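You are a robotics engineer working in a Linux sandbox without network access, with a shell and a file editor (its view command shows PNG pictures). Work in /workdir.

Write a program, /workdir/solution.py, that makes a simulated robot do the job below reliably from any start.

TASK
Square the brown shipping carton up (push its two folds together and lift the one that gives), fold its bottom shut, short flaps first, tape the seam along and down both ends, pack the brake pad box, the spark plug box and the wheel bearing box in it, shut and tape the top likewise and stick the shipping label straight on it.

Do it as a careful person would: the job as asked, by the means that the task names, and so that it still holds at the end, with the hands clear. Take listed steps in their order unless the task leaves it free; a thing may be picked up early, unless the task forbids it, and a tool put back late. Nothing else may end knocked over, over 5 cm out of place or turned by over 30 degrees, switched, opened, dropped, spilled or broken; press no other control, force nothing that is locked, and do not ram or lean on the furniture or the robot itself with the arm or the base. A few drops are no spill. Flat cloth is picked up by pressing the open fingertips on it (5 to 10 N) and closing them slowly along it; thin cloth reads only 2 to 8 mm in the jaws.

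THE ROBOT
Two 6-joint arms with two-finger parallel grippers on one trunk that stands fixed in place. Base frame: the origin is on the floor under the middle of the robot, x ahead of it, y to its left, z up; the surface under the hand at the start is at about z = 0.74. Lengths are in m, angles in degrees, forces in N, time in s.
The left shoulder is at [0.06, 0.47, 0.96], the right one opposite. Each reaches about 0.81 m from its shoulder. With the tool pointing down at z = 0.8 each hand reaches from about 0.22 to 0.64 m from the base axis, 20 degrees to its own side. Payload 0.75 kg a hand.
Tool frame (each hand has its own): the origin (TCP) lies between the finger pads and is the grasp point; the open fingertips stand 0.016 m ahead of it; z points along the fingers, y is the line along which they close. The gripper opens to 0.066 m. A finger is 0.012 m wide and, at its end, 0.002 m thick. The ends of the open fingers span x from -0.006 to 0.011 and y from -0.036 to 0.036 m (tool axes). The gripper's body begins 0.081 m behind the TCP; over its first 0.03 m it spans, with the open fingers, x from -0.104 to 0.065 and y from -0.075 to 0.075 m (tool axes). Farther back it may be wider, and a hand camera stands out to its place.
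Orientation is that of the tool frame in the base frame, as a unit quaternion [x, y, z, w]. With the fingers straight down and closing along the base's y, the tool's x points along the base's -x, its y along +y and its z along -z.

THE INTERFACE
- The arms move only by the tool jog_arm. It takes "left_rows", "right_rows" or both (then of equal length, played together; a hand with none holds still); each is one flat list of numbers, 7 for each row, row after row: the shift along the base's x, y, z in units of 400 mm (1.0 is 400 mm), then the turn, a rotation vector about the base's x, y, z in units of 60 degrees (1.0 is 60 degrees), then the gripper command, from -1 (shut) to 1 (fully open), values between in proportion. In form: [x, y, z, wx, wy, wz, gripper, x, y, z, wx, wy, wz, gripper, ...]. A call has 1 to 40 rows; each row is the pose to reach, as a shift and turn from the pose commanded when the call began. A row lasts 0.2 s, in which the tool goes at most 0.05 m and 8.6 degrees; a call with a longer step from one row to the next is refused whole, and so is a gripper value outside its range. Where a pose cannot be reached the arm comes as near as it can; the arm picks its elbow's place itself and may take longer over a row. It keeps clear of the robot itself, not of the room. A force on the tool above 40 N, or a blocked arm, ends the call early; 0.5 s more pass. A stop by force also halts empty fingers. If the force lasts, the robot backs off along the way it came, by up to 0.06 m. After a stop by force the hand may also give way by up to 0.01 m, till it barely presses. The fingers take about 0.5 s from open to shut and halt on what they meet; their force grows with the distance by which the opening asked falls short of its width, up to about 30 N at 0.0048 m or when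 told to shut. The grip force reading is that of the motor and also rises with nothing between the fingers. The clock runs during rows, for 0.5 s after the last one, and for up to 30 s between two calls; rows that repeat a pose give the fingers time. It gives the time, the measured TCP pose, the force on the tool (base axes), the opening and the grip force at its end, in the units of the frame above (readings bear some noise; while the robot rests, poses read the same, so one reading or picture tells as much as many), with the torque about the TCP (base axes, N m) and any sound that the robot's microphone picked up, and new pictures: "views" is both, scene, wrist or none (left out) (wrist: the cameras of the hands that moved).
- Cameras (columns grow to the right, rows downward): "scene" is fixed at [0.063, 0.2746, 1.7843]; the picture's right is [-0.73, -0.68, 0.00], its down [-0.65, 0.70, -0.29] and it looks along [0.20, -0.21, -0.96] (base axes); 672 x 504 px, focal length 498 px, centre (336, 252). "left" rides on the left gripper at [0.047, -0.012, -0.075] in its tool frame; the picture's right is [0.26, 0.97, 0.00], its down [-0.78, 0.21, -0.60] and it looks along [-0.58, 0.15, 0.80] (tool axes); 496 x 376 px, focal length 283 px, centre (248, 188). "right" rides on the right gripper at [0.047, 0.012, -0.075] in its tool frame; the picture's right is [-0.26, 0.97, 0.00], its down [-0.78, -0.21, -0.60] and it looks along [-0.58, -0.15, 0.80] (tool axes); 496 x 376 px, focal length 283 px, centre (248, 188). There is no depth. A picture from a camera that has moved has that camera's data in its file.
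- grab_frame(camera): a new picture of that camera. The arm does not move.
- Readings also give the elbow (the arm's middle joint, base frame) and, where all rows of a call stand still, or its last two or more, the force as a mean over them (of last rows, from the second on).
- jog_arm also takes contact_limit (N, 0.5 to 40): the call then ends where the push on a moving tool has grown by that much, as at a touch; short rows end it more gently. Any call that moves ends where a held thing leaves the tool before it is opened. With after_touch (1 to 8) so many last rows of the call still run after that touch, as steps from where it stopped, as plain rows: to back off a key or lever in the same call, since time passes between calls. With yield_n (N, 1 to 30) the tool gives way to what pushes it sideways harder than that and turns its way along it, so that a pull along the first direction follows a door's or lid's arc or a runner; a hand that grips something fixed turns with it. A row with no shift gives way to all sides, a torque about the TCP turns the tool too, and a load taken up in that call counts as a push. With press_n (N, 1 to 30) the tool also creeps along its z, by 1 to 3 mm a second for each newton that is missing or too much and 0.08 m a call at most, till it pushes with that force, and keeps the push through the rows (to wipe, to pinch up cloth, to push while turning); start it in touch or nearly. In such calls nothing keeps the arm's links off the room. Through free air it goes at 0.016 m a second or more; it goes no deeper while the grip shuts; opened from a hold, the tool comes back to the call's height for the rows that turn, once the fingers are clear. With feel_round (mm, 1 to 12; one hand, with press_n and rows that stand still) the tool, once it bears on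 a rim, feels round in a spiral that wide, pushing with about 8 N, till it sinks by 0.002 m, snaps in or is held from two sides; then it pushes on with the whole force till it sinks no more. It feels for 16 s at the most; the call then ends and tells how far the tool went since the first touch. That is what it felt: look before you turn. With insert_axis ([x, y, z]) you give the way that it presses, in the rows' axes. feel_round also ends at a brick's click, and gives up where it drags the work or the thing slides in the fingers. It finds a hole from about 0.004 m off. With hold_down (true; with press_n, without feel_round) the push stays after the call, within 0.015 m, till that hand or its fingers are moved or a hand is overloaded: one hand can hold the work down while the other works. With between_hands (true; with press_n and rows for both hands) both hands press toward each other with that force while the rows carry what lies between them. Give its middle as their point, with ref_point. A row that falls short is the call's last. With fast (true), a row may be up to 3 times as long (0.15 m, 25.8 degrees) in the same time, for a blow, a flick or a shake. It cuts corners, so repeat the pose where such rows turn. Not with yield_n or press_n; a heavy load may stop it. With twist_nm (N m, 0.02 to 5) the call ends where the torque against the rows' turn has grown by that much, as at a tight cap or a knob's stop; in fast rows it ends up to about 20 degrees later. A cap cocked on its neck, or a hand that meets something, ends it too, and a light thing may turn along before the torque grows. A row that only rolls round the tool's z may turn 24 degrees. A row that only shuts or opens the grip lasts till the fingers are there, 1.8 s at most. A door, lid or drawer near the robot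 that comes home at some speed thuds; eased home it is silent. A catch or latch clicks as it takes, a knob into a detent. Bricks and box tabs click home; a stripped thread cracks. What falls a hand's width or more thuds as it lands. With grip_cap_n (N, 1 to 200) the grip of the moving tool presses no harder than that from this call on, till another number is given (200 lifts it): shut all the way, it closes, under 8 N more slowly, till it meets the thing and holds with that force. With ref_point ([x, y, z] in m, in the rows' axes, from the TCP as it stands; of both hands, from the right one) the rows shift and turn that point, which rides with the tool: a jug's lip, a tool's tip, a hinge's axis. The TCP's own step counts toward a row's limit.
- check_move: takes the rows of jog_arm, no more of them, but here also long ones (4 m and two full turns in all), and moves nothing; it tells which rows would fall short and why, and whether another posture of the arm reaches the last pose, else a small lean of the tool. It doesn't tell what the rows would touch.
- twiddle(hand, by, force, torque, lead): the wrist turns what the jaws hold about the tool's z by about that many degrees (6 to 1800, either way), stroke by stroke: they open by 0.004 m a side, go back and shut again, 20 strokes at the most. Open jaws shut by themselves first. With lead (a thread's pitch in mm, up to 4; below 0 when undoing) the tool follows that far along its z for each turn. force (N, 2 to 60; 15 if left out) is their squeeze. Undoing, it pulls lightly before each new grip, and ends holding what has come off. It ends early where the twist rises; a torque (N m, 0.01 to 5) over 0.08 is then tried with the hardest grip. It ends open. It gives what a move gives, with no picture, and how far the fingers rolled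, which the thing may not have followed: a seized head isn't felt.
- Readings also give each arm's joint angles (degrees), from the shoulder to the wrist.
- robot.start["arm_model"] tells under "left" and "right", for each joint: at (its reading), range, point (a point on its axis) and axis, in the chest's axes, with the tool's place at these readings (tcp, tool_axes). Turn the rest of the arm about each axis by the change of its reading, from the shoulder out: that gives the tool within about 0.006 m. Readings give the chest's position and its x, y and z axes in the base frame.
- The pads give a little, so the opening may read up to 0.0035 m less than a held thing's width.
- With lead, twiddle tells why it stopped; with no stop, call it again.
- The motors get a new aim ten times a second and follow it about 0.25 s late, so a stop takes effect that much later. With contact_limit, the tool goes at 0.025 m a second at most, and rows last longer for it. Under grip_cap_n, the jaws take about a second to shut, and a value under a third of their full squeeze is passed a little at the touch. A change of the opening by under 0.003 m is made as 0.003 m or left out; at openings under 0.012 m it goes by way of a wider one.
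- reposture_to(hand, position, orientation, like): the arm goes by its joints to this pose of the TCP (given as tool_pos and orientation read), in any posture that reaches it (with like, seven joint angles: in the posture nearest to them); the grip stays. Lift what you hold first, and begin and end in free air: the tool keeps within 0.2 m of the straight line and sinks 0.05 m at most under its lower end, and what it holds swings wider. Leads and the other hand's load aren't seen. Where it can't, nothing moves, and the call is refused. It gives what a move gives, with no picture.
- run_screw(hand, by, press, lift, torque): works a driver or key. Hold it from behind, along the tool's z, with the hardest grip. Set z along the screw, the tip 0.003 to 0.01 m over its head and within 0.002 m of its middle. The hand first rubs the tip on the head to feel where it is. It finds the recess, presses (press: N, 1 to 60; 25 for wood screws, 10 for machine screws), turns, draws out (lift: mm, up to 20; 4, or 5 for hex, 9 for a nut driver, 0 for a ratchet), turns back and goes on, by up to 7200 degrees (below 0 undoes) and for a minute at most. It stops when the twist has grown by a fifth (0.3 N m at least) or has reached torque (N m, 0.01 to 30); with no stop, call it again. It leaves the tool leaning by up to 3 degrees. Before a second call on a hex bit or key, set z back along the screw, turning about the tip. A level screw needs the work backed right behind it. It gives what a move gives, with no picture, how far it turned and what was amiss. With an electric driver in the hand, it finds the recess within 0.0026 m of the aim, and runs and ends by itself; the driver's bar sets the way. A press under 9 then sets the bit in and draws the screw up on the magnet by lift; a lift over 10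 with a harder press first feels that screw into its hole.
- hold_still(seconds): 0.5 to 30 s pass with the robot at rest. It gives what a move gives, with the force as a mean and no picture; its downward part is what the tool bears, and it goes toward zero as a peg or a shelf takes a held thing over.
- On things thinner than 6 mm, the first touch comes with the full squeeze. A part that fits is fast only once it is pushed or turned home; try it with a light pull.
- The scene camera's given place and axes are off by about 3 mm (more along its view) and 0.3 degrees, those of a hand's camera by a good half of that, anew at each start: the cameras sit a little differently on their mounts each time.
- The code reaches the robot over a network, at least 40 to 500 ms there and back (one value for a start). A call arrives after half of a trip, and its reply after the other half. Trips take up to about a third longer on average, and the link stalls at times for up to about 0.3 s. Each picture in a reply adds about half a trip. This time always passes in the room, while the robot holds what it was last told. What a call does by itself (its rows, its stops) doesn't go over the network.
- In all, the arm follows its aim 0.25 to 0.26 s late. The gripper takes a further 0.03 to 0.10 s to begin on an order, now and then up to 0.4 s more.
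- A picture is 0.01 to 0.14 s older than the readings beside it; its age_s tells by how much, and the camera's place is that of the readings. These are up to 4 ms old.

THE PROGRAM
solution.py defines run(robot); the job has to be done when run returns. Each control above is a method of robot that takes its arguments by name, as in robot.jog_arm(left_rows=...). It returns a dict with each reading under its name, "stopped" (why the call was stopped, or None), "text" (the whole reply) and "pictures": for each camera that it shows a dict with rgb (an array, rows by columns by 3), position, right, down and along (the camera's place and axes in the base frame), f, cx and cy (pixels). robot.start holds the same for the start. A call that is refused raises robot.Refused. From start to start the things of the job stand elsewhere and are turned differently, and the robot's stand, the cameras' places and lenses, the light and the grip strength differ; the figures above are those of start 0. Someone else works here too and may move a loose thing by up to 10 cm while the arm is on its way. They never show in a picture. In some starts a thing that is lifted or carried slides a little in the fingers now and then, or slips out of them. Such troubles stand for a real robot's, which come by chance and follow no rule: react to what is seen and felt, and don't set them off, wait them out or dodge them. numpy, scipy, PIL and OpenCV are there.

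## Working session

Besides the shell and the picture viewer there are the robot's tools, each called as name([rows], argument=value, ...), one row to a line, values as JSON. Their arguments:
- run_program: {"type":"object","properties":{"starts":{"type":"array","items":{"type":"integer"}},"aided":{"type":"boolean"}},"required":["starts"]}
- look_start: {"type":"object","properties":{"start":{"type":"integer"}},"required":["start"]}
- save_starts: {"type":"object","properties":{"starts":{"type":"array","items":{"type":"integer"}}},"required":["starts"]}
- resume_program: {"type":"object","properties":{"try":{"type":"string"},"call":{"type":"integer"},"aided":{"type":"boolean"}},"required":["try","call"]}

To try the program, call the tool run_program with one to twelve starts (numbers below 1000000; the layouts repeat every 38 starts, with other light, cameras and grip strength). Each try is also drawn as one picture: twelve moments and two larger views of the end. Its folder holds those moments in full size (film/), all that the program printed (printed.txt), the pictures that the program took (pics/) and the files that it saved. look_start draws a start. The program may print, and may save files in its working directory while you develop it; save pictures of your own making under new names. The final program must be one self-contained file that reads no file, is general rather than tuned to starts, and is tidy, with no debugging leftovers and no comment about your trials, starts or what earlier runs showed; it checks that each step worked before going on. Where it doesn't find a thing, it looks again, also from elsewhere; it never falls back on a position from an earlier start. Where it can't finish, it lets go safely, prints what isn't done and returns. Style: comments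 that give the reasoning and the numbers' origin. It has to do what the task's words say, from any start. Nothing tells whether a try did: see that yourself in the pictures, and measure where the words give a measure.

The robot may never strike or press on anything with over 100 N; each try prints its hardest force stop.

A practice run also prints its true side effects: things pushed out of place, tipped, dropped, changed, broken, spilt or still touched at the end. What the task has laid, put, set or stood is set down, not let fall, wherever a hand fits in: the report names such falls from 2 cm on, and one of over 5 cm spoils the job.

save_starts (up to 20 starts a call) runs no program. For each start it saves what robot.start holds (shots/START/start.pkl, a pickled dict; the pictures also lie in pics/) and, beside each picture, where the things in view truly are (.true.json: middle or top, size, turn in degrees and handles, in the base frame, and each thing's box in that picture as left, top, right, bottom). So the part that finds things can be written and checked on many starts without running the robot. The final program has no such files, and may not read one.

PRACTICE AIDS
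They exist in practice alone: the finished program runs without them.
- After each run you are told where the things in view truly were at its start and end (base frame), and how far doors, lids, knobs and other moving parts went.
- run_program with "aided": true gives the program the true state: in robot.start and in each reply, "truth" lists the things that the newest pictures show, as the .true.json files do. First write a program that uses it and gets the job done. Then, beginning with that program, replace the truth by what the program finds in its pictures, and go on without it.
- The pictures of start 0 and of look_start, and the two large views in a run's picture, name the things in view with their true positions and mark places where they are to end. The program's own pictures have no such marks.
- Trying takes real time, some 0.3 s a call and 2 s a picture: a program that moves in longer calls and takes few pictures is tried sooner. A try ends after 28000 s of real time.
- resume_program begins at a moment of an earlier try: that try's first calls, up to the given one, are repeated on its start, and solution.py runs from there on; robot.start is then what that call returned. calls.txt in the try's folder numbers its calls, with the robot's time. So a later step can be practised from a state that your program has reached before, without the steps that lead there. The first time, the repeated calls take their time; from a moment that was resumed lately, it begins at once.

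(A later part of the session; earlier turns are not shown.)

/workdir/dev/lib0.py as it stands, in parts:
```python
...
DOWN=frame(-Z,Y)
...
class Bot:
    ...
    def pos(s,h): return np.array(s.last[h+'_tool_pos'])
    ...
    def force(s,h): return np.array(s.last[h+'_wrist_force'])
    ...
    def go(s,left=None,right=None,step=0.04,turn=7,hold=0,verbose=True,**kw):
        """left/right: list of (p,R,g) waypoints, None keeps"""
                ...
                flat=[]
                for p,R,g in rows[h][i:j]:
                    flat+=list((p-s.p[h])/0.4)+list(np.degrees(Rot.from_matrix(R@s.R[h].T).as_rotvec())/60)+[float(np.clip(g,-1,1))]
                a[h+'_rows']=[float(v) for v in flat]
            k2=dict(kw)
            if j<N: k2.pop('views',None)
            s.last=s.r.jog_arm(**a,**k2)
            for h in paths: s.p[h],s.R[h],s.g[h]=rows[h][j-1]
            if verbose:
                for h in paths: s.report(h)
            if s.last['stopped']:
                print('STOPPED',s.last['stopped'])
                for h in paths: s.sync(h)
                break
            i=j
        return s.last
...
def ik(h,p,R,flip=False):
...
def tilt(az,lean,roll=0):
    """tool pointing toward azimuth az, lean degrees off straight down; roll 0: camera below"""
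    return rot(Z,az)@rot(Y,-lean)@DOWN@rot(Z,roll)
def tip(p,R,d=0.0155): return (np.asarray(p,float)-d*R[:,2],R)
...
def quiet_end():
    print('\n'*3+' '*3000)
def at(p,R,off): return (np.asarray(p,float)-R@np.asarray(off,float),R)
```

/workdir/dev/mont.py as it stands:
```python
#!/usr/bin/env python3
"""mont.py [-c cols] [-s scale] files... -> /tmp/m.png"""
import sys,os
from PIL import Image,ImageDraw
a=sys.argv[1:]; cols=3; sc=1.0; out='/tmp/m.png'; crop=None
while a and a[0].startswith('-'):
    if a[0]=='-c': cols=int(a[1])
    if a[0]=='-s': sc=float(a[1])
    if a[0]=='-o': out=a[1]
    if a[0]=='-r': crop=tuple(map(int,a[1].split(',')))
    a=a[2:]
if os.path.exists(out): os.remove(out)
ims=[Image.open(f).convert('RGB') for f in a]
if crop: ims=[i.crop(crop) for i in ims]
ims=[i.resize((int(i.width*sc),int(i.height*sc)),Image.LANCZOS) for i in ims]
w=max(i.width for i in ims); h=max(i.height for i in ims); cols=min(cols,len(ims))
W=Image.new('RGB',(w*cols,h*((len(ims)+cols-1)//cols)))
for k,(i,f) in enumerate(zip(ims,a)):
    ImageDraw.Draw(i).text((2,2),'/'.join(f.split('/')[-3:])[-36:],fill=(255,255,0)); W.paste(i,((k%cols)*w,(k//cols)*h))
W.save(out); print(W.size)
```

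run_program(starts=[14], aided=true)

```text
start 14: the program ran to its end; ended at 30 s after 31 calls; force stops 0; side effects: sp carton right is still touched; picture: runs/006_start14/film.png
truly, at the start (base frame, m): brown shipping carton middle [0.408, 0.105, 0.742], turned -90.0 degrees; brake pad box middle [0.298, 0.289, 0.755], turned -132.0 degrees; brown shipping carton inside top [0.363, 0.105, 0.828], turned -90.0 degrees; spark plug box middle [0.37, 0.435, 0.752], turned 118.0 degrees; wheel bearing box middle [0.273, -0.29, 0.752], turned -84.0 degrees; shipping label middle [0.493, 0.355, 0.815], turned -90.0 degrees; brown shipping carton back bottom flap middle [0.314, -0.065, 0.752], turned to 0.0 degrees (shut 90.0, open 0.0); label feeder middle [0.519, 0.355, 0.777], turned -90.0 degrees; brown shipping carton back wall middle [0.408, -0.065, 0.752], turned to 178.0 degrees (shut 90.0, open 0.0); brown shipping carton front bottom flap middle [0.314, 0.105, 0.742], turned to 0.0 degrees (shut 90.0, open 0.0); brown shipping carton left bottom flap middle [0.318, 0.14, 0.749], turned to 0.0 degrees (shut 90.0, open 0.0); brown shipping carton left wall middle [0.408, 0.14, 0.749], turned to 2.0 degrees (shut 90.0, open 0.0); brown shipping carton back top flap middle [0.502, -0.065, 0.752], turned to 0.0 degrees (shut 90.0, open 0.0); brown shipping carton front top flap middle [0.502, 0.105, 0.742], turned to 0.0 degrees (shut 90.0, open 0.0); brown shipping carton left top flap middle [0.498, 0.14, 0.749], turned to 0.0 degrees (shut 90.0, open 0.0); red tape gun middle [0.432, -0.331, 0.769], turned 10.0 degrees
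truly, at the end (base frame, m): brown shipping carton middle [0.424, 0.129, 0.783], turned -84.0 degrees; brake pad box middle [0.298, 0.289, 0.755], turned -132.0 degrees; brown shipping carton inside top [0.377, 0.154, 0.865], turned -84.0 degrees; spark plug box middle [0.37, 0.435, 0.752], turned 118.0 degrees; wheel bearing box middle [0.273, -0.29, 0.752], turned -84.0 degrees; shipping label middle [0.493, 0.355, 0.815], turned -90.0 degrees; brown shipping carton right wall middle [0.445, -0.062, 0.857], turned to 2.2 degrees (shut 90.0, open 0.0); brown shipping carton left wall middle [0.421, 0.164, 0.778], turned to 2.2 degrees (shut 90.0, open 0.0); brown shipping carton right top flap middle [0.534, -0.052, 0.857], turned to -0.0 degrees (shut 90.0, open 0.0); brown shipping carton back wall middle [0.441, -0.026, 0.852], turned to 177.8 degrees (shut 90.0, open 0.0); brown shipping carton left top flap middle [0.51, 0.173, 0.778], turned to 0.0 degrees (shut 90.0, open 0.0); brown shipping carton left bottom flap middle [0.331, 0.155, 0.778], turned to 0.0 degrees (shut 90.0, open 0.0); brown shipping carton back top flap middle [0.534, -0.016, 0.852], turned to 0.0 degrees (shut 90.0, open 0.0); label feeder middle [0.519, 0.355, 0.777], turned -90.0 degrees; brown shipping carton front top flap middle [0.518, 0.139, 0.783], turned to -0.0 degrees (shut 90.0, open 0.0); brown shipping carton front bottom flap middle [0.331, 0.119, 0.783], turned to -0.0 degrees (shut 90.0, open 0.0)
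truly, parts that move: brown shipping carton back bottom flap turns from 90 (shut) to 0 (open) degrees: 0 at the start, 0 to 0 on the way, 0 at the end; brown shipping carton back wall turns from 90 (shut) to 0 (open) degrees: 178 at the start, 177.8 to 178 on the way, 177.8 at the end; brown shipping carton front bottom flap turns from 90 (shut) to 0 (open) degrees: 0 at the start, 0 to 0 on the way, -0 at the end; brown shipping carton left bottom flap turns from 90 (shut) to 0 (open) degrees: 0 at the start, 0 to 0 on the way, 0 at the end; brown shipping carton left wall turns from 90 (shut) to 0 (open) degrees: 2 at the start, 2 to 2.2 on the way, 2.2 at the end; brown shipping carton back top flap turns from 90 (shut) to 0 (open) degrees: 0 at the start, 0 to 0 on the way, 0 at the end; brown shipping carton front top flap turns from 90 (shut) to 0 (open) degrees: 0 at the start, 0 to 0 on the way, -0 at the end; brown shipping carton left top flap turns from 90 (shut) to 0 (open) degrees: 0 at the start, 0 to 0 on the way, 0 at the end
```

```bash
cd /workdir/runs; cd $(ls | tail -1); head -40 printed.txt | cut -c1-150 | sed 's/ w 0.*//' | sed 's/[a-z]* top=0; //g; s/[a-z]* bot=0; //g'; cd pics; /workdir/dev/mont.py -c 3 -s .8 003_left.png 003_right.png $(ls *scene.png | sed -n '3p;6p;10p;15p')
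```

```text
t=2.0 l cmd [0.408 0.257 0.874] err mm [1.  2.4 4.4] deg [ 0.6 -0.3  0.8] F [0.2, 0.4, 2.6]
t=2.0 r cmd [ 0.408 -0.174  0.886] err mm [-1.7 -2.3  8.2] deg [ 0.6 -0.3 -0.3] F [1.0, 1.0, 2.3]
t=4.5 l cmd [0.408 0.252 0.749] err mm [-0.8  2.6  4.4] deg [ 0.  -0.5  0.7] F [-0.3, 1.8, 3.8]
t=4.5 r cmd [ 0.408 -0.174  0.759] err mm [-1.7 -2.4  9.5] deg [ 0.8 -0.2 -0.3] F [-1.8, -2.0, 7.0]
t=6.4 l cmd [0.408 0.222 0.751] err mm [-1.3  9.9  2.1] deg [ 0.5 -0.3  0.9] F [-3.7, 6.0, 5.0]
t=6.4 r cmd [ 0.408 -0.141  0.762] err mm [  3.6 -17.    6.2] deg [ 0.3  0.1 -1.5] F [-5.4, -11.5, 9.7]
t=7.7 r cmd [ 0.408 -0.143  0.779] err mm [ -2.5 -14.8  -8.8] deg [-0.5  1.3 -0.9] F [1.7, -3.0, -5.2]
    C[0.406, 0.106, 0.743] yaw-91.0 tilt0; back wall=178; left wall=2
t=8.8 r cmd [ 0.408 -0.141  0.793] err mm [ -4.  -15.6  -9.9] deg [-0.7  1.4 -0.9] F [1.2, -3.0, -3.9]
    C[0.406, 0.106, 0.746] yaw-91.0 tilt2; back wall=178; left wall=2
t=10.1 r cmd [ 0.408 -0.134  0.819] err mm [ -0.9 -19.9 -11.6] deg [-1.1  1.5 -1.1] F [0.5, -6.2, -3.6]
    C[0.407, 0.107, 0.753] yaw-91.0 tilt6; back wall=178; left wall=2
t=11.6 r cmd [ 0.408 -0.115  0.854] err mm [  9.3 -32.2 -14.6] deg [-1.8  1.5 -2.4] F [0.5, -11.7, -2.1]
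    C[0.41, 0.109, 0.763] yaw-89.0 tilt10; back wall=178; front top=-0; left wall=2
t=13.2 r cmd [ 0.408 -0.091  0.886] err mm [ 17.6 -37.7 -13.2] deg [-2.6  0.8 -2.7] F [-0.4, -16.8, 1.2]
    C[0.414, 0.115, 0.776] yaw-88.0 tilt16; back wall=178; front top=-0; left wall=2
t=14.9 r cmd [ 0.408 -0.047  0.915] err mm [ 0.6 -7.9 -0. ] deg [ 0.1  0.4 -0.6] F [-4.5, -6.0, 1.1]
    C[0.41, 0.126, 0.802] yaw-90.0 tilt30; back wall=178; front bot=-0; front top=-0; left wall=2
t=16.6 r cmd [0.408 0.    0.927] err mm [ 36.3 -38.7  12.5] deg [-0.2 -1.6 -3.7] F [-3.6, -25.2, 14.1]
    C[0.419, 0.129, 0.807] yaw-85.0 tilt33; back wall=178; front bot=-0; front top=-0; left wall=2
t=18.4 r cmd [0.408 0.024 0.926] err mm [ 64.5 -59.1  25.3] deg [ 0.5 -3.  -6.8] F [-3.5, -2.2, -0.9]
STOPPED stopped in row 2 (right hand): the arm was blocked (hand on something outside); the commanded pose is now the measured one
    C[0.426, 0.13, 0.808] yaw-81.0 tilt33; back wall=178; front bot=-0; front top=-0; left wall=2
t=21.0 r cmd [0.408 0.047 0.92 ] err mm [ 86.  -75.7  28.8] deg [-0.5 -3.9 -9. ] F [2.1, 1.5, -0.9]
STOPPED stopped in row 8 (right hand): the arm was blocked (hand on something outside); the commanded pose is now the measured one
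    C[0.433, 0.138, 0.805] yaw-79.0 tilt32; back wall=178; front bot=-0; front top=-0; left wall=2
t=23.3 r cmd [0.408 0.024 0.926] err mm [ 59.8 -49.4  19.1] deg [ 0.5 -2.4 -6.6] F [1.0, -24.7, 12.6]
    C[0.426, 0.141, 0.806] yaw-82.0 tilt33; back wall=178; front bot=-0; front top=-0; left wall=2
t=25.4 r cmd [0.408 0.    0.927] err mm [ 59.3 -47.3  11.4] deg [ 0.2 -2.3 -6.1] F [6.3, 4.6, -1.6]
    C[0.426, 0.139, 0.802] yaw-83.0 tilt30; back wall=178; front bot=-0; front top=-0; left wall=2
t=26.9 r cmd [ 0.408 -0.026  0.925] err mm [ 59.3 -48.5  12.3] deg [-0.  -2.1 -6.3] F [7.1, 4.4, -0.6]
    C[0.425, 0.136, 0.797] yaw-83.0 tilt27; back wall=178; front bot=-0; front top=-0; left wall=2
t=28.2 r cmd [ 0.408 -0.052  0.918] err mm [ 59.6 -48.   13.6] deg [-0.  -2.3 -6.2] F [5.9, 3.4, -1.6]
    C[0.425, 0.133, 0.79] yaw-84.0 tilt24; back wall=178; front bot=-0; front top=-0; left wall=2
t=29.5 r cmd [ 0.408 -0.077  0.906] err mm [ 59.3 -48.6  14.4] deg [ 0.1 -2.3 -6.2] F [6.3, 3.6, -2.4]
    C[0.424, 0.129, 0.783] yaw-84.0 tilt20; back wall=178; front bot=-0; front top=-0; left wall=2



                                                                                                                                                      
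(1611, 806)
```

View /tmp/m.png

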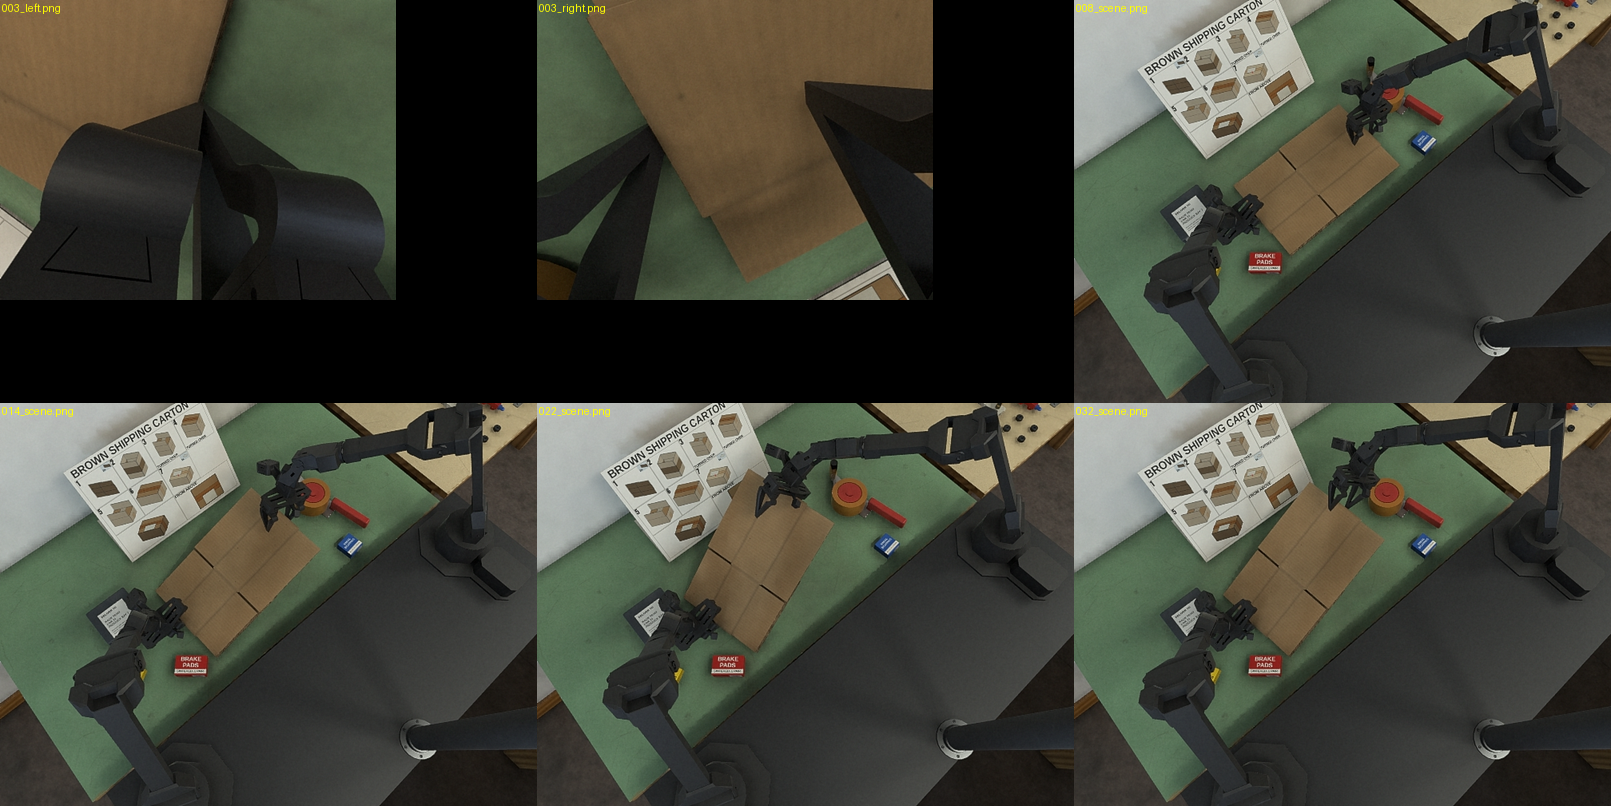

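```bash
cd /workdir/dev; cat > e4.py <<'EOF'
def run(robot):
    b=Bot(robot)
    cx,cy=0.458,0.055
    b.go(left=([0.3,0.4,1.0],),right=([0.3,-0.2,1.0],))
    for h,y in (('right',cy-0.28),('right',cy-0.10),('left',cy+0.08)):
        R=tilt(0,20,0)
        b.go(**{h:[([cx-0.16,y,0.86],R,1),([cx-0.165,y,0.765],R,1)]},views='wrist',hold=2)
        b.go(**{h:[([cx-0.16,y,0.88],R,1)]})
        if y==cy-0.10: b.go(right=([0.3,-0.3,1.0],DOWN))
    R=tilt(90,10,0)
    b.go(right=[([cx-0.05,cy-0.32,0.88],R,1),([cx-0.05,cy-0.32,0.78],R,1)],views='wrist',hold=2)
    quiet_end()
EOF
cat lib0.py e4.py > ../solution.py
```

```text
(no output)
```

run_program(starts=[7])

```text
start 7: the program ran to its end; ended at 23 s after 9 calls; force stops 0; side effects: none; picture: runs/007_start7/film.png
truly, at the start (base frame, m): brown shipping carton middle [0.458, 0.055, 0.742], turned -90.0 degrees; brake pad box middle [0.442, 0.303, 0.755], turned 40.0 degrees; brown shipping carton inside top [0.413, 0.055, 0.828], turned -90.0 degrees; spark plug box middle [0.332, 0.224, 0.752], turned 38.0 degrees; wheel bearing box middle [0.323, -0.34, 0.752], turned -84.0 degrees; shipping label middle [0.543, 0.305, 0.815], turned -90.0 degrees; brown shipping carton back bottom flap middle [0.364, -0.115, 0.752], turned to 0.0 degrees (shut 90.0, open 0.0); brown shipping carton back wall middle [0.458, -0.115, 0.752], turned to 178.0 degrees (shut 90.0, open 0.0); brown shipping carton front bottom flap middle [0.364, 0.055, 0.742], turned to 0.0 degrees (shut 90.0, open 0.0); brown shipping carton left bottom flap middle [0.368, 0.09, 0.749], turned to 0.0 degrees (shut 90.0, open 0.0); brown shipping carton left wall middle [0.458, 0.09, 0.749], turned to 2.0 degrees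 (shut 90.0, open 0.0); brown shipping carton back top flap middle [0.552, -0.115, 0.752], turned to 0.0 degrees (shut 90.0, open 0.0); label feeder middle [0.569, 0.305, 0.777], turned -90.0 degrees; brown shipping carton left top flap middle [0.548, 0.09, 0.749], turned to 0.0 degrees (shut 90.0, open 0.0); brown shipping carton front top flap middle [0.552, 0.055, 0.742], turned to 0.0 degrees (shut 90.0, open 0.0); red tape gun middle [0.482, -0.381, 0.769], turned 10.0 degrees
truly, at the end (base frame, m): brake pad box middle [0.442, 0.303, 0.755], turned 40.0 degrees; brown shipping carton inside top [0.413, 0.055, 0.828], turned -90.0 degrees; spark plug box middle [0.332, 0.224, 0.752], turned 38.0 degrees; wheel bearing box middle [0.323, -0.34, 0.752], turned -84.0 degrees; shipping label middle [0.543, 0.305, 0.815], turned -90.0 degrees; brown shipping carton right bottom flap middle [0.368, -0.15, 0.745], turned to -0.0 degrees (shut 90.0, open 0.0); brown shipping carton right wall middle [0.458, -0.15, 0.745], turned to 2.0 degrees (shut 90.0, open 0.0); red tape gun middle [0.482, -0.381, 0.769], turned 10.0 degrees; brown shipping carton left bottom flap middle [0.368, 0.09, 0.749], turned to 0.0 degrees (shut 90.0, open 0.0); brown shipping carton back bottom flap middle [0.364, -0.115, 0.752], turned to 0.0 degrees (shut 90.0, open 0.0); brown shipping carton back wall middle [0.458, -0.115, 0.752], turned to 178.0 degrees (shut 90.0, open 0.0); brown shipping carton front bottom flap middle [0.364, 0.055, 0.742], turned to 0.0 degrees (shut 90.0, open 0.0); brown shipping carton right top flap middle [0.548, -0.15, 0.745], turned to -0.0 degrees (shut 90.0, open 0.0); brown shipping carton back top flap middle [0.552, -0.115, 0.752], turned to 0.0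 degrees (shut 90.0, open 0.0); brown shipping carton left wall middle [0.458, 0.09, 0.749], turned to 2.0 degrees (shut 90.0, open 0.0); brown shipping carton left top flap middle [0.548, 0.09, 0.749], turned to 0.0 degrees (shut 90.0, open 0.0)
truly, parts that move: brown shipping carton back bottom flap turns from 90 (shut) to 0 (open) degrees: 0 at the start, 0 to 0 on the way, 0 at the end; brown shipping carton back wall turns from 90 (shut) to 0 (open) degrees: 178 at the start, 178 to 178 on the way, 178 at the end; brown shipping carton front bottom flap turns from 90 (shut) to 0 (open) degrees: 0 at the start, 0 to 0 on the way, 0 at the end; brown shipping carton left bottom flap turns from 90 (shut) to 0 (open) degrees: 0 at the start, 0 to 0 on the way, 0 at the end; brown shipping carton left wall turns from 90 (shut) to 0 (open) degrees: 2 at the start, 2 to 2 on the way, 2 at the end; brown shipping carton back top flap turns from 90 (shut) to 0 (open) degrees: 0 at the start, 0 to 0 on the way, 0 at the end; brown shipping carton left top flap turns from 90 (shut) to 0 (open) degrees: 0 at the start, 0 to 0 on the way, 0 at the end; brown shipping carton front top flap turns from 90 (shut) to 0 (open) degrees: 0 at the start, 0 to 0 on the way, 0 at the end
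```

```bash
cd /workdir/runs; cd $(ls | tail -1); grep STOP printed.txt; cd pics; /workdir/dev/mont.py -c 2 -s 2 -r 0,0,496,250 $(ls *png | grep -v 000_)
```

```text
(1984, 1000)
```

View /tmp/m.png

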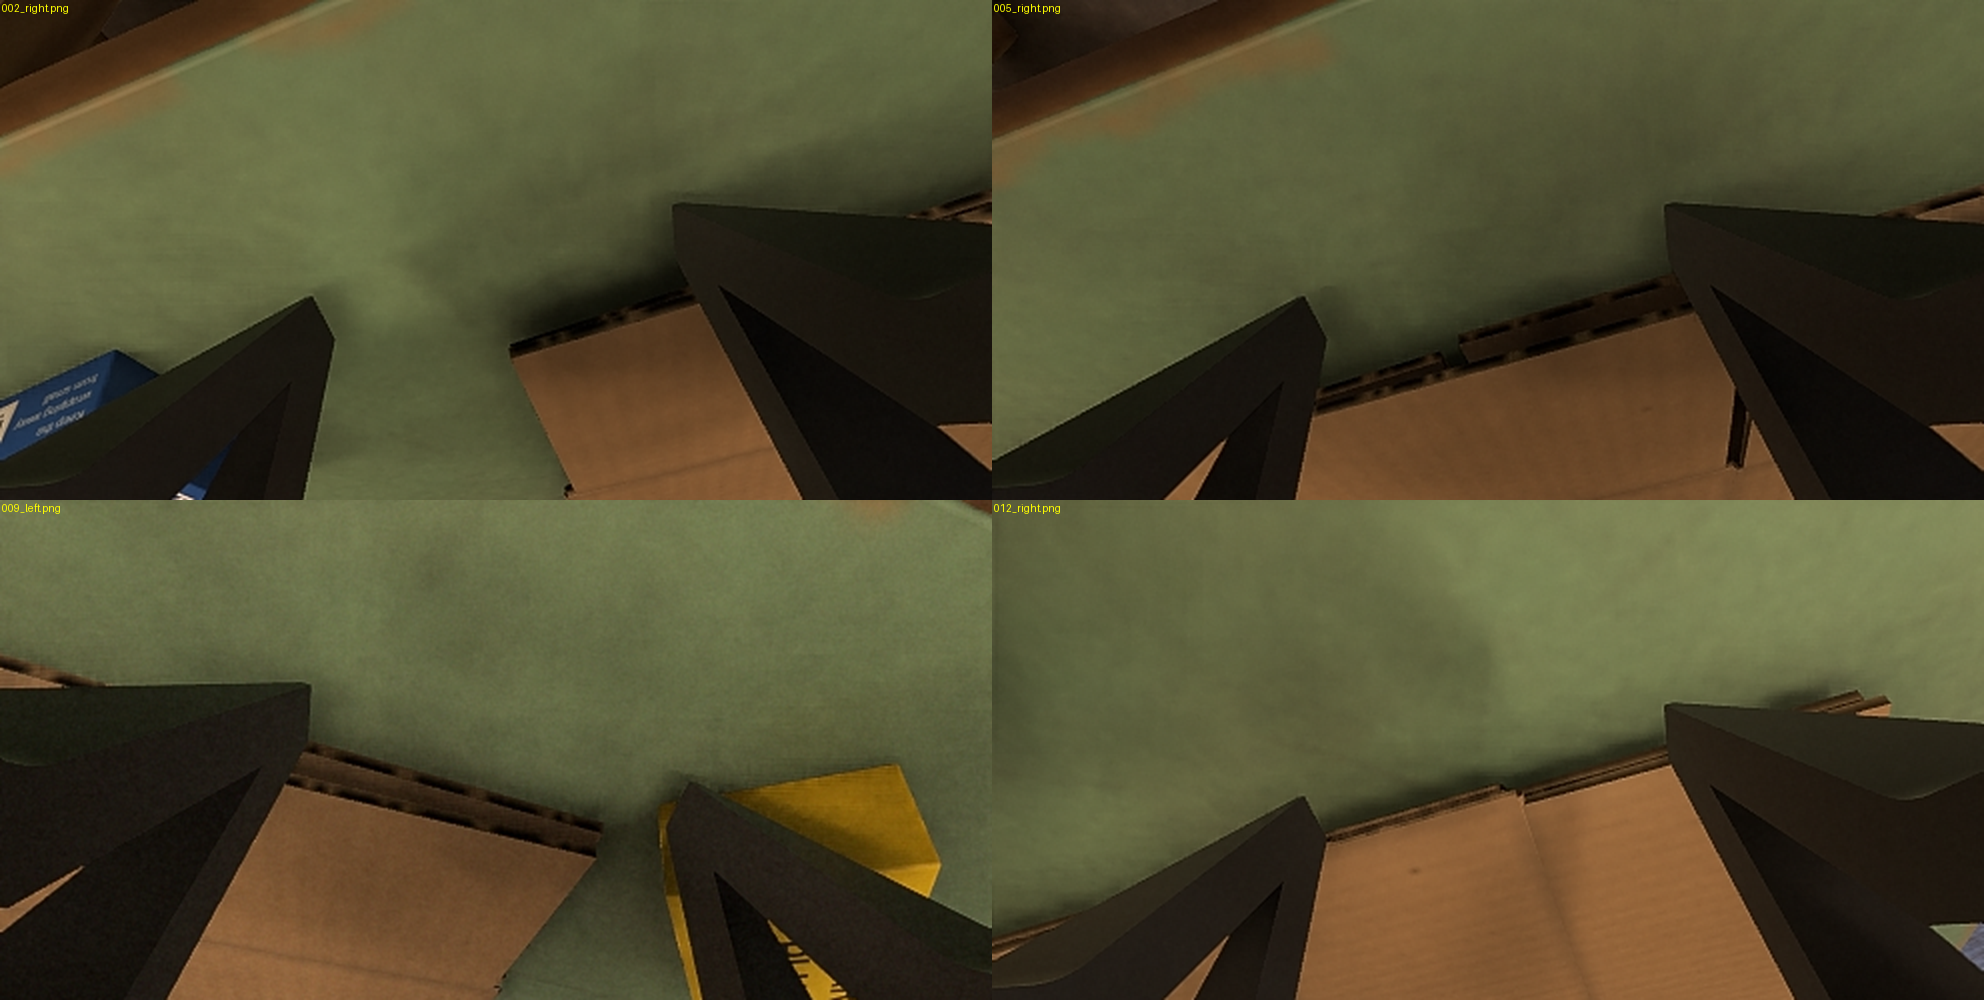

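```bash
cd /workdir/dev; cat >> lib0.py <<'EOF'
def short(b,*hs):
    for h in hs:
        print(' ',h[0],'err',np.round((b.pos(h)-b.p[h])*1000).astype(int),'F',np.round(b.force(h)).astype(int),'pos',np.round(b.pos(h),3),end='')
def walls(robot):
    r=robot.grab_frame(camera='scene'); T={t['name'][22:]:t for t in r['truth'] if 'carton' in t['name']}
    a=T['left wall']['now'] if 'left wall' in T else (T['right wall']['now'] if 'right wall' in T else (180-T['back wall']['now'] if 'back wall' in T else None))
    print('  ang',a,T.get('',{}).get('centre'),T.get('',{}).get('tilt'),{k:v['now'] for k,v in T.items() if 'flap' in k and abs(v['now'])>1})
    return a
EOF
cat > e3.py <<'EOF'
def run(robot):
    b=Bot(robot)
    cx,cy=0.408,0.105
    RL=tilt(-90,20,-90); RR=tilt(90,12,90)
    s=np.sign(RL[2,1]); off=[0,-s*0.033,0.0155]
    kw=dict(verbose=False)
    b.go(left=at([cx,cy+0.14,0.86],RL,off)+(1,),right=tip([cx,cy-0.31,0.86],RR)+(-1,),**kw)
    b.go(left=at([cx,cy+0.14,0.735],RL,off),right=tip([cx,cy-0.31,0.733],RR),step=0.02,hold=2,**kw)
    for d,z in ((0.01,0.738),(0.02,0.742),(0.02,0.75),(0.03,0.755),(0.035,0.76),(0.035,0.77),(0.04,0.79)):
        b.go(left=at([cx,cy+0.12-d,0.736],RL,off),right=tip([cx,cy-0.29+d,z],RR),step=0.005,hold=1,**kw)
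        short(b,'left','right'); a=walls(robot)
        if a>4: break
    hy=cy-0.12
    if a>4:
      for a,l in ((20,20),(35,20),(50,25),(70,30),(90,40),(100,45),(90,40),(80,40),(70,40),(60,40)):
        r=0.154; t=np.radians(a)
        b.go(left=at([cx,cy+0.115,0.736],RL,off),right=tip([cx,hy-r*np.cos(t),0.74+r*np.sin(t)],tilt(90,l+20,90)),step=0.015,**kw)
        short(b,'left','right'); walls(robot)
    quiet_end()
EOF
cat lib0.py e3.py > ../solution.py
```

```text
(no output)
```

run_program(starts=[14], aided=true)

```text
start 14: the program ran to its end; ended at 19 s after 16 calls; force stops 2, the hardest at 40 N; side effects: sp carton is still touched; sp carton back is still touched; picture: runs/008_start14/film.png
truly, at the start (base frame, m): brown shipping carton middle [0.408, 0.105, 0.742], turned -90.0 degrees; brake pad box middle [0.298, 0.289, 0.755], turned -132.0 degrees; brown shipping carton inside top [0.363, 0.105, 0.828], turned -90.0 degrees; spark plug box middle [0.37, 0.435, 0.752], turned 118.0 degrees; wheel bearing box middle [0.273, -0.29, 0.752], turned -84.0 degrees; shipping label middle [0.493, 0.355, 0.815], turned -90.0 degrees; brown shipping carton back bottom flap middle [0.314, -0.065, 0.752], turned to 0.0 degrees (shut 90.0, open 0.0); label feeder middle [0.519, 0.355, 0.777], turned -90.0 degrees; brown shipping carton back wall middle [0.408, -0.065, 0.752], turned to 178.0 degrees (shut 90.0, open 0.0); brown shipping carton front bottom flap middle [0.314, 0.105, 0.742], turned to 0.0 degrees (shut 90.0, open 0.0); brown shipping carton left bottom flap middle [0.318, 0.14, 0.749], turned to 0.0 degrees (shut 90.0, open 0.0); brown shipping carton left wall middle [0.408, 0.14, 0.749], turned to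 2.0 degrees (shut 90.0, open 0.0); brown shipping carton back top flap middle [0.502, -0.065, 0.752], turned to 0.0 degrees (shut 90.0, open 0.0); brown shipping carton front top flap middle [0.502, 0.105, 0.742], turned to 0.0 degrees (shut 90.0, open 0.0); brown shipping carton left top flap middle [0.498, 0.14, 0.749], turned to 0.0 degrees (shut 90.0, open 0.0); red tape gun middle [0.432, -0.331, 0.769], turned 10.0 degrees
truly, at the end (base frame, m): brown shipping carton middle [0.417, 0.107, 0.744], turned -89.0 degrees; brake pad box middle [0.298, 0.289, 0.755], turned -132.0 degrees; brown shipping carton inside top [0.372, 0.107, 0.831], turned -89.0 degrees; spark plug box middle [0.37, 0.435, 0.752], turned 118.0 degrees; wheel bearing box middle [0.273, -0.29, 0.752], turned -84.0 degrees; shipping label middle [0.493, 0.355, 0.815], turned -90.0 degrees; brown shipping carton left wall middle [0.416, 0.142, 0.75], turned to 2.0 degrees (shut 90.0, open 0.0); brown shipping carton left top flap middle [0.506, 0.144, 0.75], turned to 0.0 degrees (shut 90.0, open 0.0); brown shipping carton left bottom flap middle [0.326, 0.14, 0.75], turned to 0.0 degrees (shut 90.0, open 0.0); brown shipping carton back wall middle [0.42, -0.063, 0.757], turned to 178.0 degrees (shut 90.0, open 0.0); brown shipping carton front top flap middle [0.511, 0.109, 0.744], turned to 0.0 degrees (shut 90.0, open 0.0); brown shipping carton front bottom flap middle [0.323, 0.105, 0.744], turned to 0.0 degrees (shut 90.0, open 0.0); red tape gun middle [0.432, -0.331, 0.769], turned 10.0 degrees; brown shipping carton back bottom flap middle [0.327, -0.065, 0.757], turned to 0.1 degrees (shut 90.0, open 0.0); brown shipping carton back top flap middle [0.514, -0.061, 0.757],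 turned to 0.1 degrees (shut 90.0, open 0.0); label feeder middle [0.519, 0.355, 0.777], turned -90.0 degrees
truly, parts that move: brown shipping carton back bottom flap turns from 90 (shut) to 0 (open) degrees: 0 at the start, 0 to 0.1 on the way, 0.1 at the end; brown shipping carton back wall turns from 90 (shut) to 0 (open) degrees: 178 at the start, 178 to 178 on the way, 178 at the end; brown shipping carton front bottom flap turns from 90 (shut) to 0 (open) degrees: 0 at the start, 0 to 0 on the way, 0 at the end; brown shipping carton left bottom flap turns from 90 (shut) to 0 (open) degrees: 0 at the start, 0 to 0 on the way, 0 at the end; brown shipping carton left wall turns from 90 (shut) to 0 (open) degrees: 2 at the start, 2 to 2 on the way, 2 at the end; brown shipping carton back top flap turns from 90 (shut) to 0 (open) degrees: 0 at the start, 0 to 0.1 on the way, 0.1 at the end; brown shipping carton front top flap turns from 90 (shut) to 0 (open) degrees: 0 at the start, 0 to 0 on the way, 0 at the end; brown shipping carton left top flap turns from 90 (shut) to 0 (open) degrees: 0 at the start, 0 to 0 on the way, 0 at the end
```

```bash
cd /workdir/runs; cd $(ls | tail -1); grep -v '^ *$' printed.txt | cut -c1-220
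```

```text
  l err [ 5 20  4] F [-5 12 13] pos [0.413 0.209 0.766]  r err [-4 -7  5] F [-4 -4  3] pos [ 0.404 -0.185  0.758]  ang 2.0 [0.408, 0.112, 0.742] 0 {}
  l err [ 7 26  4] F [-10  17  17] pos [0.415 0.205 0.765]  r err [ -3 -16   2] F [ -6 -11   2] pos [ 0.405 -0.185  0.759]  ang 2.0 [0.409, 0.112, 0.742] 0 {}
  l err [ 7 25  3] F [-8 15 15] pos [0.415 0.204 0.765]  r err [ -4 -17  -6] F [-2 -5 -2] pos [ 0.404 -0.186  0.759]  ang 2.0 [0.409, 0.111, 0.742] 0 {}
  l err [ 9 35  3] F [-14  23  22] pos [0.417 0.204 0.765]  r err [ -1 -27  -7] F [ -3 -14  -1] pos [ 0.407 -0.186  0.763]  ang 2.0 [0.411, 0.111, 0.743] 1 {}
STOPPED stopped in row 3 (left hand): the force on the tool passed its limit at 40 N (the readings are from after the stop); the commanded pose is now the measured one
  l err [0 0 0] F [ 2  0 -1] pos [0.418 0.203 0.765]  r err [0 0 0] F [1 0 0] pos [ 0.411 -0.187  0.766]  ang 2.0 [0.414, 0.11, 0.744] 1 {}
  l err [12 36  3] F [-12  26  24] pos [0.42  0.2   0.765]  r err [  6 -33 -13] F [ -4 -19   0] pos [ 0.414 -0.187  0.772]  ang 2.0 [0.416, 0.108, 0.744] 1 {}
STOPPED stopped in row 3 (left hand): the force on the tool passed its limit at 40 N (the readings are from after the stop); the commanded pose is now the measured one
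  l err [0 0 0] F [0 0 3] pos [0.42  0.2   0.765]  r err [0 0 0] F [ 2  0 -1] pos [ 0.415 -0.188  0.773]  ang 2.0 [0.417, 0.107, 0.744] 1 {}
```

```bash
cd /workdir/dev
cat > e3.py <<'EOF'
def run(robot):
    b=Bot(robot)
    cx,cy=0.408,0.105
    RL=tilt(-90,10,0); RR=tilt(0,30,-90)
    s=np.sign(RR[2,1]); off=[0,-s*0.033,0.0155]
    kw=dict(verbose=False); y=cy-0.14; e=cx-0.137
    print(ik('right',*at([e,y,0.74],RR,off)))
    b.go(left=tip([cx+0.03,cy+0.10,0.86],RL)+(-1,),right=at([e-0.015,y,0.86],RR,off)+(1,),**kw)
    b.go(left=tip([cx+0.03,cy+0.10,0.738],RL),right=at([e-0.015,y,0.731],RR,off),step=0.02,hold=2,**kw)
    short(b,'left','right'); walls(robot)
    for d,z in ((-0.01,0.748),(0.012,0.748),(0.012,0.765),(0.02,0.785),(0.035,0.805),(0.06,0.82),(0.08,0.825),(0.06,0.83),(0.03,0.83),(0,0.83)):
        b.go(right=at([e+d,y,z],RR,off),step=0.005,hold=1,views='wrist',**kw)
        short(b,'right'); a=walls(robot)
    quiet_end()
EOF
cat lib0.py e3.py > ../solution.py
```

```text
(no output)
```

run_program(starts=[14], aided=true)

```text
start 14: the program ran to its end; ended at 28 s after 23 calls; force stops 0; side effects: none; picture: runs/009_start14/film.png
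truly, at the start (base frame, m): brown shipping carton middle [0.408, 0.105, 0.742], turned -90.0 degrees; brake pad box middle [0.298, 0.289, 0.755], turned -132.0 degrees; brown shipping carton inside top [0.363, 0.105, 0.828], turned -90.0 degrees; spark plug box middle [0.37, 0.435, 0.752], turned 118.0 degrees; wheel bearing box middle [0.273, -0.29, 0.752], turned -84.0 degrees; shipping label middle [0.493, 0.355, 0.815], turned -90.0 degrees; brown shipping carton back bottom flap middle [0.314, -0.065, 0.752], turned to 0.0 degrees (shut 90.0, open 0.0); label feeder middle [0.519, 0.355, 0.777], turned -90.0 degrees; brown shipping carton back wall middle [0.408, -0.065, 0.752], turned to 178.0 degrees (shut 90.0, open 0.0); brown shipping carton front bottom flap middle [0.314, 0.105, 0.742], turned to 0.0 degrees (shut 90.0, open 0.0); brown shipping carton left bottom flap middle [0.318, 0.14, 0.749], turned to 0.0 degrees (shut 90.0, open 0.0); brown shipping carton left wall middle [0.408, 0.14, 0.749], turned to 2.0 degrees (shut 90.0, open 0.0); brown shipping carton back top flap middle [0.502, -0.065, 0.752], turned to 0.0 degrees (shut 90.0, open 0.0); brown shipping carton front top flap middle [0.502, 0.105, 0.742], turned to 0.0 degrees (shut 90.0, open 0.0); brown shipping carton left top flap middle [0.498, 0.14, 0.749], turned to 0.0 degrees (shut 90.0, open 0.0); red tape gun middle [0.432, -0.331, 0.769], turned 10.0 degrees
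truly, at the end (base frame, m): brown shipping carton middle [0.408, 0.105, 0.742], turned -90.0 degrees; brake pad box middle [0.298, 0.289, 0.755], turned -132.0 degrees; brown shipping carton inside top [0.363, 0.105, 0.828], turned -90.0 degrees; spark plug box middle [0.37, 0.435, 0.752], turned 118.0 degrees; wheel bearing box middle [0.273, -0.29, 0.752], turned -84.0 degrees; shipping label middle [0.493, 0.355, 0.815], turned -90.0 degrees; brown shipping carton left wall middle [0.408, 0.14, 0.749], turned to 2.0 degrees (shut 90.0, open 0.0); brown shipping carton left top flap middle [0.498, 0.14, 0.749], turned to 0.0 degrees (shut 90.0, open 0.0); brown shipping carton front top flap middle [0.502, 0.105, 0.742], turned to 0.0 degrees (shut 90.0, open 0.0); brown shipping carton left bottom flap middle [0.318, 0.14, 0.749], turned to 0.0 degrees (shut 90.0, open 0.0); brown shipping carton back bottom flap middle [0.314, -0.065, 0.752], turned to 0.0 degrees (shut 90.0, open 0.0); label feeder middle [0.519, 0.355, 0.777], turned -90.0 degrees; brown shipping carton front bottom flap middle [0.314, 0.105, 0.742], turned to 0.0 degrees (shut 90.0, open 0.0); brown shipping carton back wall middle [0.408, -0.065, 0.752], turned to 178.0 degrees (shut 90.0, open 0.0); brown shipping carton back top flap middle [0.502, -0.065, 0.752], turned to 0.0 degrees (shut 90.0, open 0.0); red tape gun middle [0.432, -0.331, 0.769], turned 10.0 degrees
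truly, parts that move: brown shipping carton back bottom flap turns from 90 (shut) to 0 (open) degrees: 0 at the start, 0 to 0 on the way, 0 at the end; brown shipping carton back wall turns from 90 (shut) to 0 (open) degrees: 178 at the start, 178 to 178 on the way, 178 at the end; brown shipping carton front bottom flap turns from 90 (shut) to 0 (open) degrees: 0 at the start, 0 to 0 on the way, 0 at the end; brown shipping carton left bottom flap turns from 90 (shut) to 0 (open) degrees: 0 at the start, 0 to 0 on the way, 0 at the end; brown shipping carton left wall turns from 90 (shut) to 0 (open) degrees: 2 at the start, 2 to 2 on the way, 2 at the end; brown shipping carton back top flap turns from 90 (shut) to 0 (open) degrees: 0 at the start, 0 to 0 on the way, 0 at the end; brown shipping carton front top flap turns from 90 (shut) to 0 (open) degrees: 0 at the start, 0 to 0 on the way, 0 at the end; brown shipping carton left top flap turns from 90 (shut) to 0 (open) degrees: 0 at the start, 0 to 0 on the way, 0 at the end
```

```bash
cd /workdir/runs; cd $(ls | tail -1); grep -v '^ *$' printed.txt | cut -c1-220; cd pics; /workdir/dev/mont.py -c 4 -s .7 $(ls *right.png | sed -n '2,9p')
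```

```text
[ 73.12825294  39.98218313  94.00229147 -42.48990194  45.1027639
  13.58436243]
  l err [ 0  3 22] F [1 0 1] pos [0.438 0.211 0.775]  r err [ 0 -4 42] F [ 1 -1  2] pos [ 0.277 -0.039  0.803]  ang 2.0 [0.408, 0.105, 0.742] 0 {}
  r err [-5 -8 28] F [ 0  2 -4] pos [ 0.277 -0.043  0.806]  ang 2.0 [0.408, 0.105, 0.742] 0 {}
  r err [-5 -7 37] F [-1 -3  0] pos [ 0.299 -0.042  0.815]  ang 2.0 [0.408, 0.105, 0.742] 0 {}
  r err [-5 -8 26] F [ 0  0 -4] pos [ 0.299 -0.043  0.821]  ang 2.0 [0.408, 0.105, 0.742] 0 {}
  r err [-5 -7 26] F [ 1  0 -4] pos [ 0.306 -0.042  0.841]  ang 2.0 [0.408, 0.105, 0.742] 0 {}
  r err [-5 -7 26] F [ 0  0 -4] pos [ 0.322 -0.042  0.861]  ang 2.0 [0.408, 0.105, 0.742] 0 {}
  r err [-5 -5 30] F [ 0 -3 -2] pos [ 0.347 -0.04   0.88 ]  ang 2.0 [0.408, 0.105, 0.742] 0 {}
  r err [-5 -4 37] F [-4 -6  0] pos [ 0.367 -0.039  0.892]  ang 2.0 [0.408, 0.105, 0.742] 0 {}
  r err [ 0 -4 29] F [ 3  7 -2] pos [ 0.352 -0.039  0.889]  ang 2.0 [0.408, 0.105, 0.742] 0 {}
  r err [-1 -4 30] F [ 2  6 -2] pos [ 0.321 -0.039  0.89 ]  ang 2.0 [0.408, 0.105, 0.742] 0 {}
  r err [ 0 -3 31] F [ 2  8 -2] pos [ 0.292 -0.038  0.891]  ang 2.0 [0.408, 0.105, 0.742] 0 {}
(1388, 526)
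```

View /tmp/m.png

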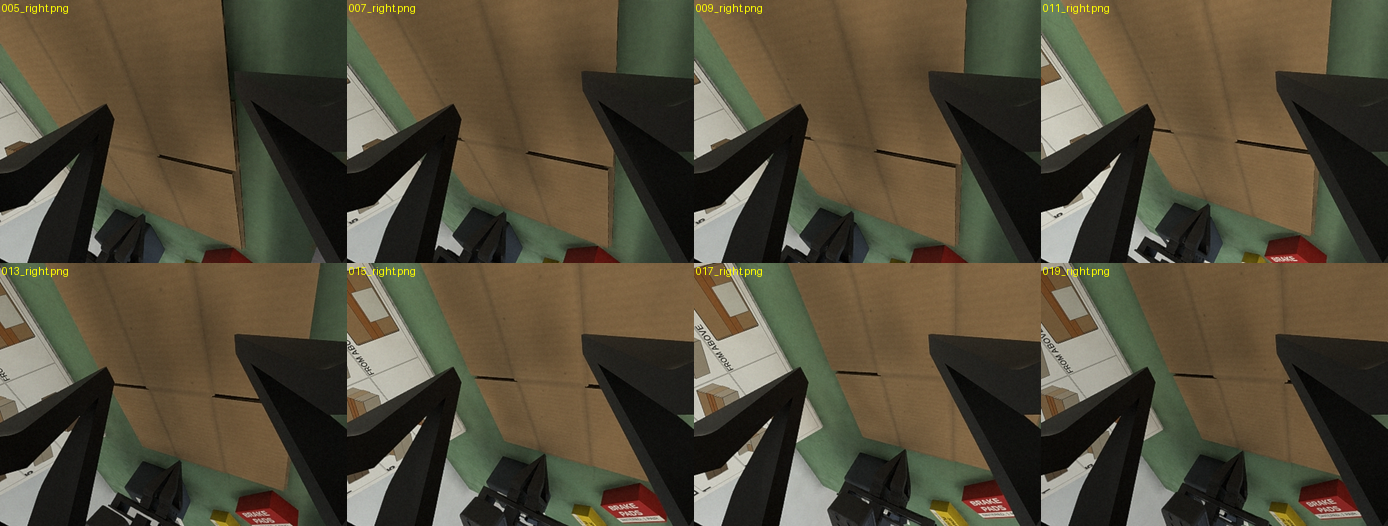

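```bash
cd /workdir/dev; python3 - <<'EOF'
s=open('lib0.py').read()
s=s.replace("""            if verbose:
""","""            rem=[l for l in s.last['text'].split('\\n') if not l.startswith(('left_','right_','chest','time_s','left joints','right joints'))]
            if rem and not s.last['stopped']: print('REMARK',rem)
            if verbose:
""")
open('lib0.py','w').write(s)
s=open('e3.py').read()
s=s.replace("cx,cy=0.408,0.105","cx,cy=0.458,0.055")
s=s.replace("    b.go(left=tip([cx+0.03,cy+0.10,0.738]","""    print(robot.check_move(right_rows=[-0.05/.4,0,-0.129/.4,0,0,0,1])['text'])
    b.go(left=tip([cx+0.03,cy+0.10,0.738]""")
open('e3.py','w').write(s)
EOF
cat lib0.py e3.py > ../solution.py
```

```text
(no output)
```

run_program(starts=[7], aided=true)

```text
start 7: the program ran to its end; ended at 36 s after 24 calls; force stops 0; side effects: sp carton left is still touched; picture: runs/010_start7/film.png
truly, at the start (base frame, m): brown shipping carton middle [0.458, 0.055, 0.742], turned -90.0 degrees; brake pad box middle [0.442, 0.303, 0.755], turned 40.0 degrees; brown shipping carton inside top [0.413, 0.055, 0.828], turned -90.0 degrees; spark plug box middle [0.332, 0.224, 0.752], turned 38.0 degrees; wheel bearing box middle [0.323, -0.34, 0.752], turned -84.0 degrees; shipping label middle [0.543, 0.305, 0.815], turned -90.0 degrees; brown shipping carton back bottom flap middle [0.364, -0.115, 0.752], turned to 0.0 degrees (shut 90.0, open 0.0); brown shipping carton back wall middle [0.458, -0.115, 0.752], turned to 178.0 degrees (shut 90.0, open 0.0); brown shipping carton front bottom flap middle [0.364, 0.055, 0.742], turned to 0.0 degrees (shut 90.0, open 0.0); brown shipping carton left bottom flap middle [0.368, 0.09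, 0.749], turned to 0.0 degrees (shut 90.0, open 0.0); brown shipping carton left wall middle [0.458, 0.09, 0.749], turned to 2.0 degrees (shut 90.0, open 0.0); brown shipping carton back top flap middle [0.552, -0.115, 0.752], turned to 0.0 degrees (shut 90.0, open 0.0); label feeder middle [0.569, 0.305, 0.777], turned -90.0 degrees; brown shipping carton left top flap middle [0.548, 0.09, 0.749], turned to 0.0 degrees (shut 90.0, open 0.0); brown shipping carton front top flap middle [0.552, 0.055, 0.742], turned to 0.0 degrees (shut 90.0, open 0.0); red tape gun middle [0.482, -0.381, 0.769], turned 10.0 degrees
truly, at the end (base frame, m): brown shipping carton middle [0.46, 0.053, 0.742], turned -90.0 degrees; brake pad box middle [0.442, 0.303, 0.755], turned 40.0 degrees; brown shipping carton inside top [0.415, 0.054, 0.828], turned -90.0 degrees; spark plug box middle [0.332, 0.224, 0.752], turned 38.0 degrees; wheel bearing box middle [0.323, -0.34, 0.752], turned -84.0 degrees; shipping label middle [0.543, 0.305, 0.815], turned -90.0 degrees; brown shipping carton left wall middle [0.46, 0.088, 0.749], turned to 2.0 degrees (shut 90.0, open 0.0); brown shipping carton left top flap middle [0.55, 0.088, 0.749], turned to 0.0 degrees (shut 90.0, open 0.0); brown shipping carton back bottom flap middle [0.365, -0.116, 0.752], turned to 0.0 degrees (shut 90.0, open 0.0); brown shipping carton front top flap middle [0.553, 0.053, 0.742], turned to 0.0 degrees (shut 90.0, open 0.0); brown shipping carton left bottom flap middle [0.37, 0.089, 0.749], turned to 0.0 degrees (shut 90.0, open 0.0); brown shipping carton back wall middle [0.458, -0.117, 0.752], turned to 178.0 degrees (shut 90.0, open 0.0); brown shipping carton front bottom flap middle [0.366, 0.054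, 0.742], turned to 0.0 degrees (shut 90.0, open 0.0); label feeder middle [0.569, 0.305, 0.777], turned -90.0 degrees; brown shipping carton back top flap middle [0.552, -0.117, 0.752], turned to 0.0 degrees (shut 90.0, open 0.0); red tape gun middle [0.482, -0.381, 0.769], turned 10.0 degrees
truly, parts that move: brown shipping carton back bottom flap turns from 90 (shut) to 0 (open) degrees: 0 at the start, 0 to 0 on the way, 0 at the end; brown shipping carton back wall turns from 90 (shut) to 0 (open) degrees: 178 at the start, 178 to 178 on the way, 178 at the end; brown shipping carton front bottom flap turns from 90 (shut) to 0 (open) degrees: 0 at the start, 0 to 0 on the way, 0 at the end; brown shipping carton left bottom flap turns from 90 (shut) to 0 (open) degrees: 0 at the start, 0 to 0 on the way, 0 at the end; brown shipping carton left wall turns from 90 (shut) to 0 (open) degrees: 2 at the start, 2 to 2 on the way, 2 at the end; brown shipping carton back top flap turns from 90 (shut) to 0 (open) degrees: 0 at the start, 0 to 0 on the way, 0 at the end; brown shipping carton left top flap turns from 90 (shut) to 0 (open) degrees: 0 at the start, 0 to 0 on the way, 0 at the end; brown shipping carton front top flap turns from 90 (shut) to 0 (open) degrees: 0 at the start, 0 to 0 on the way, 0 at the end
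```

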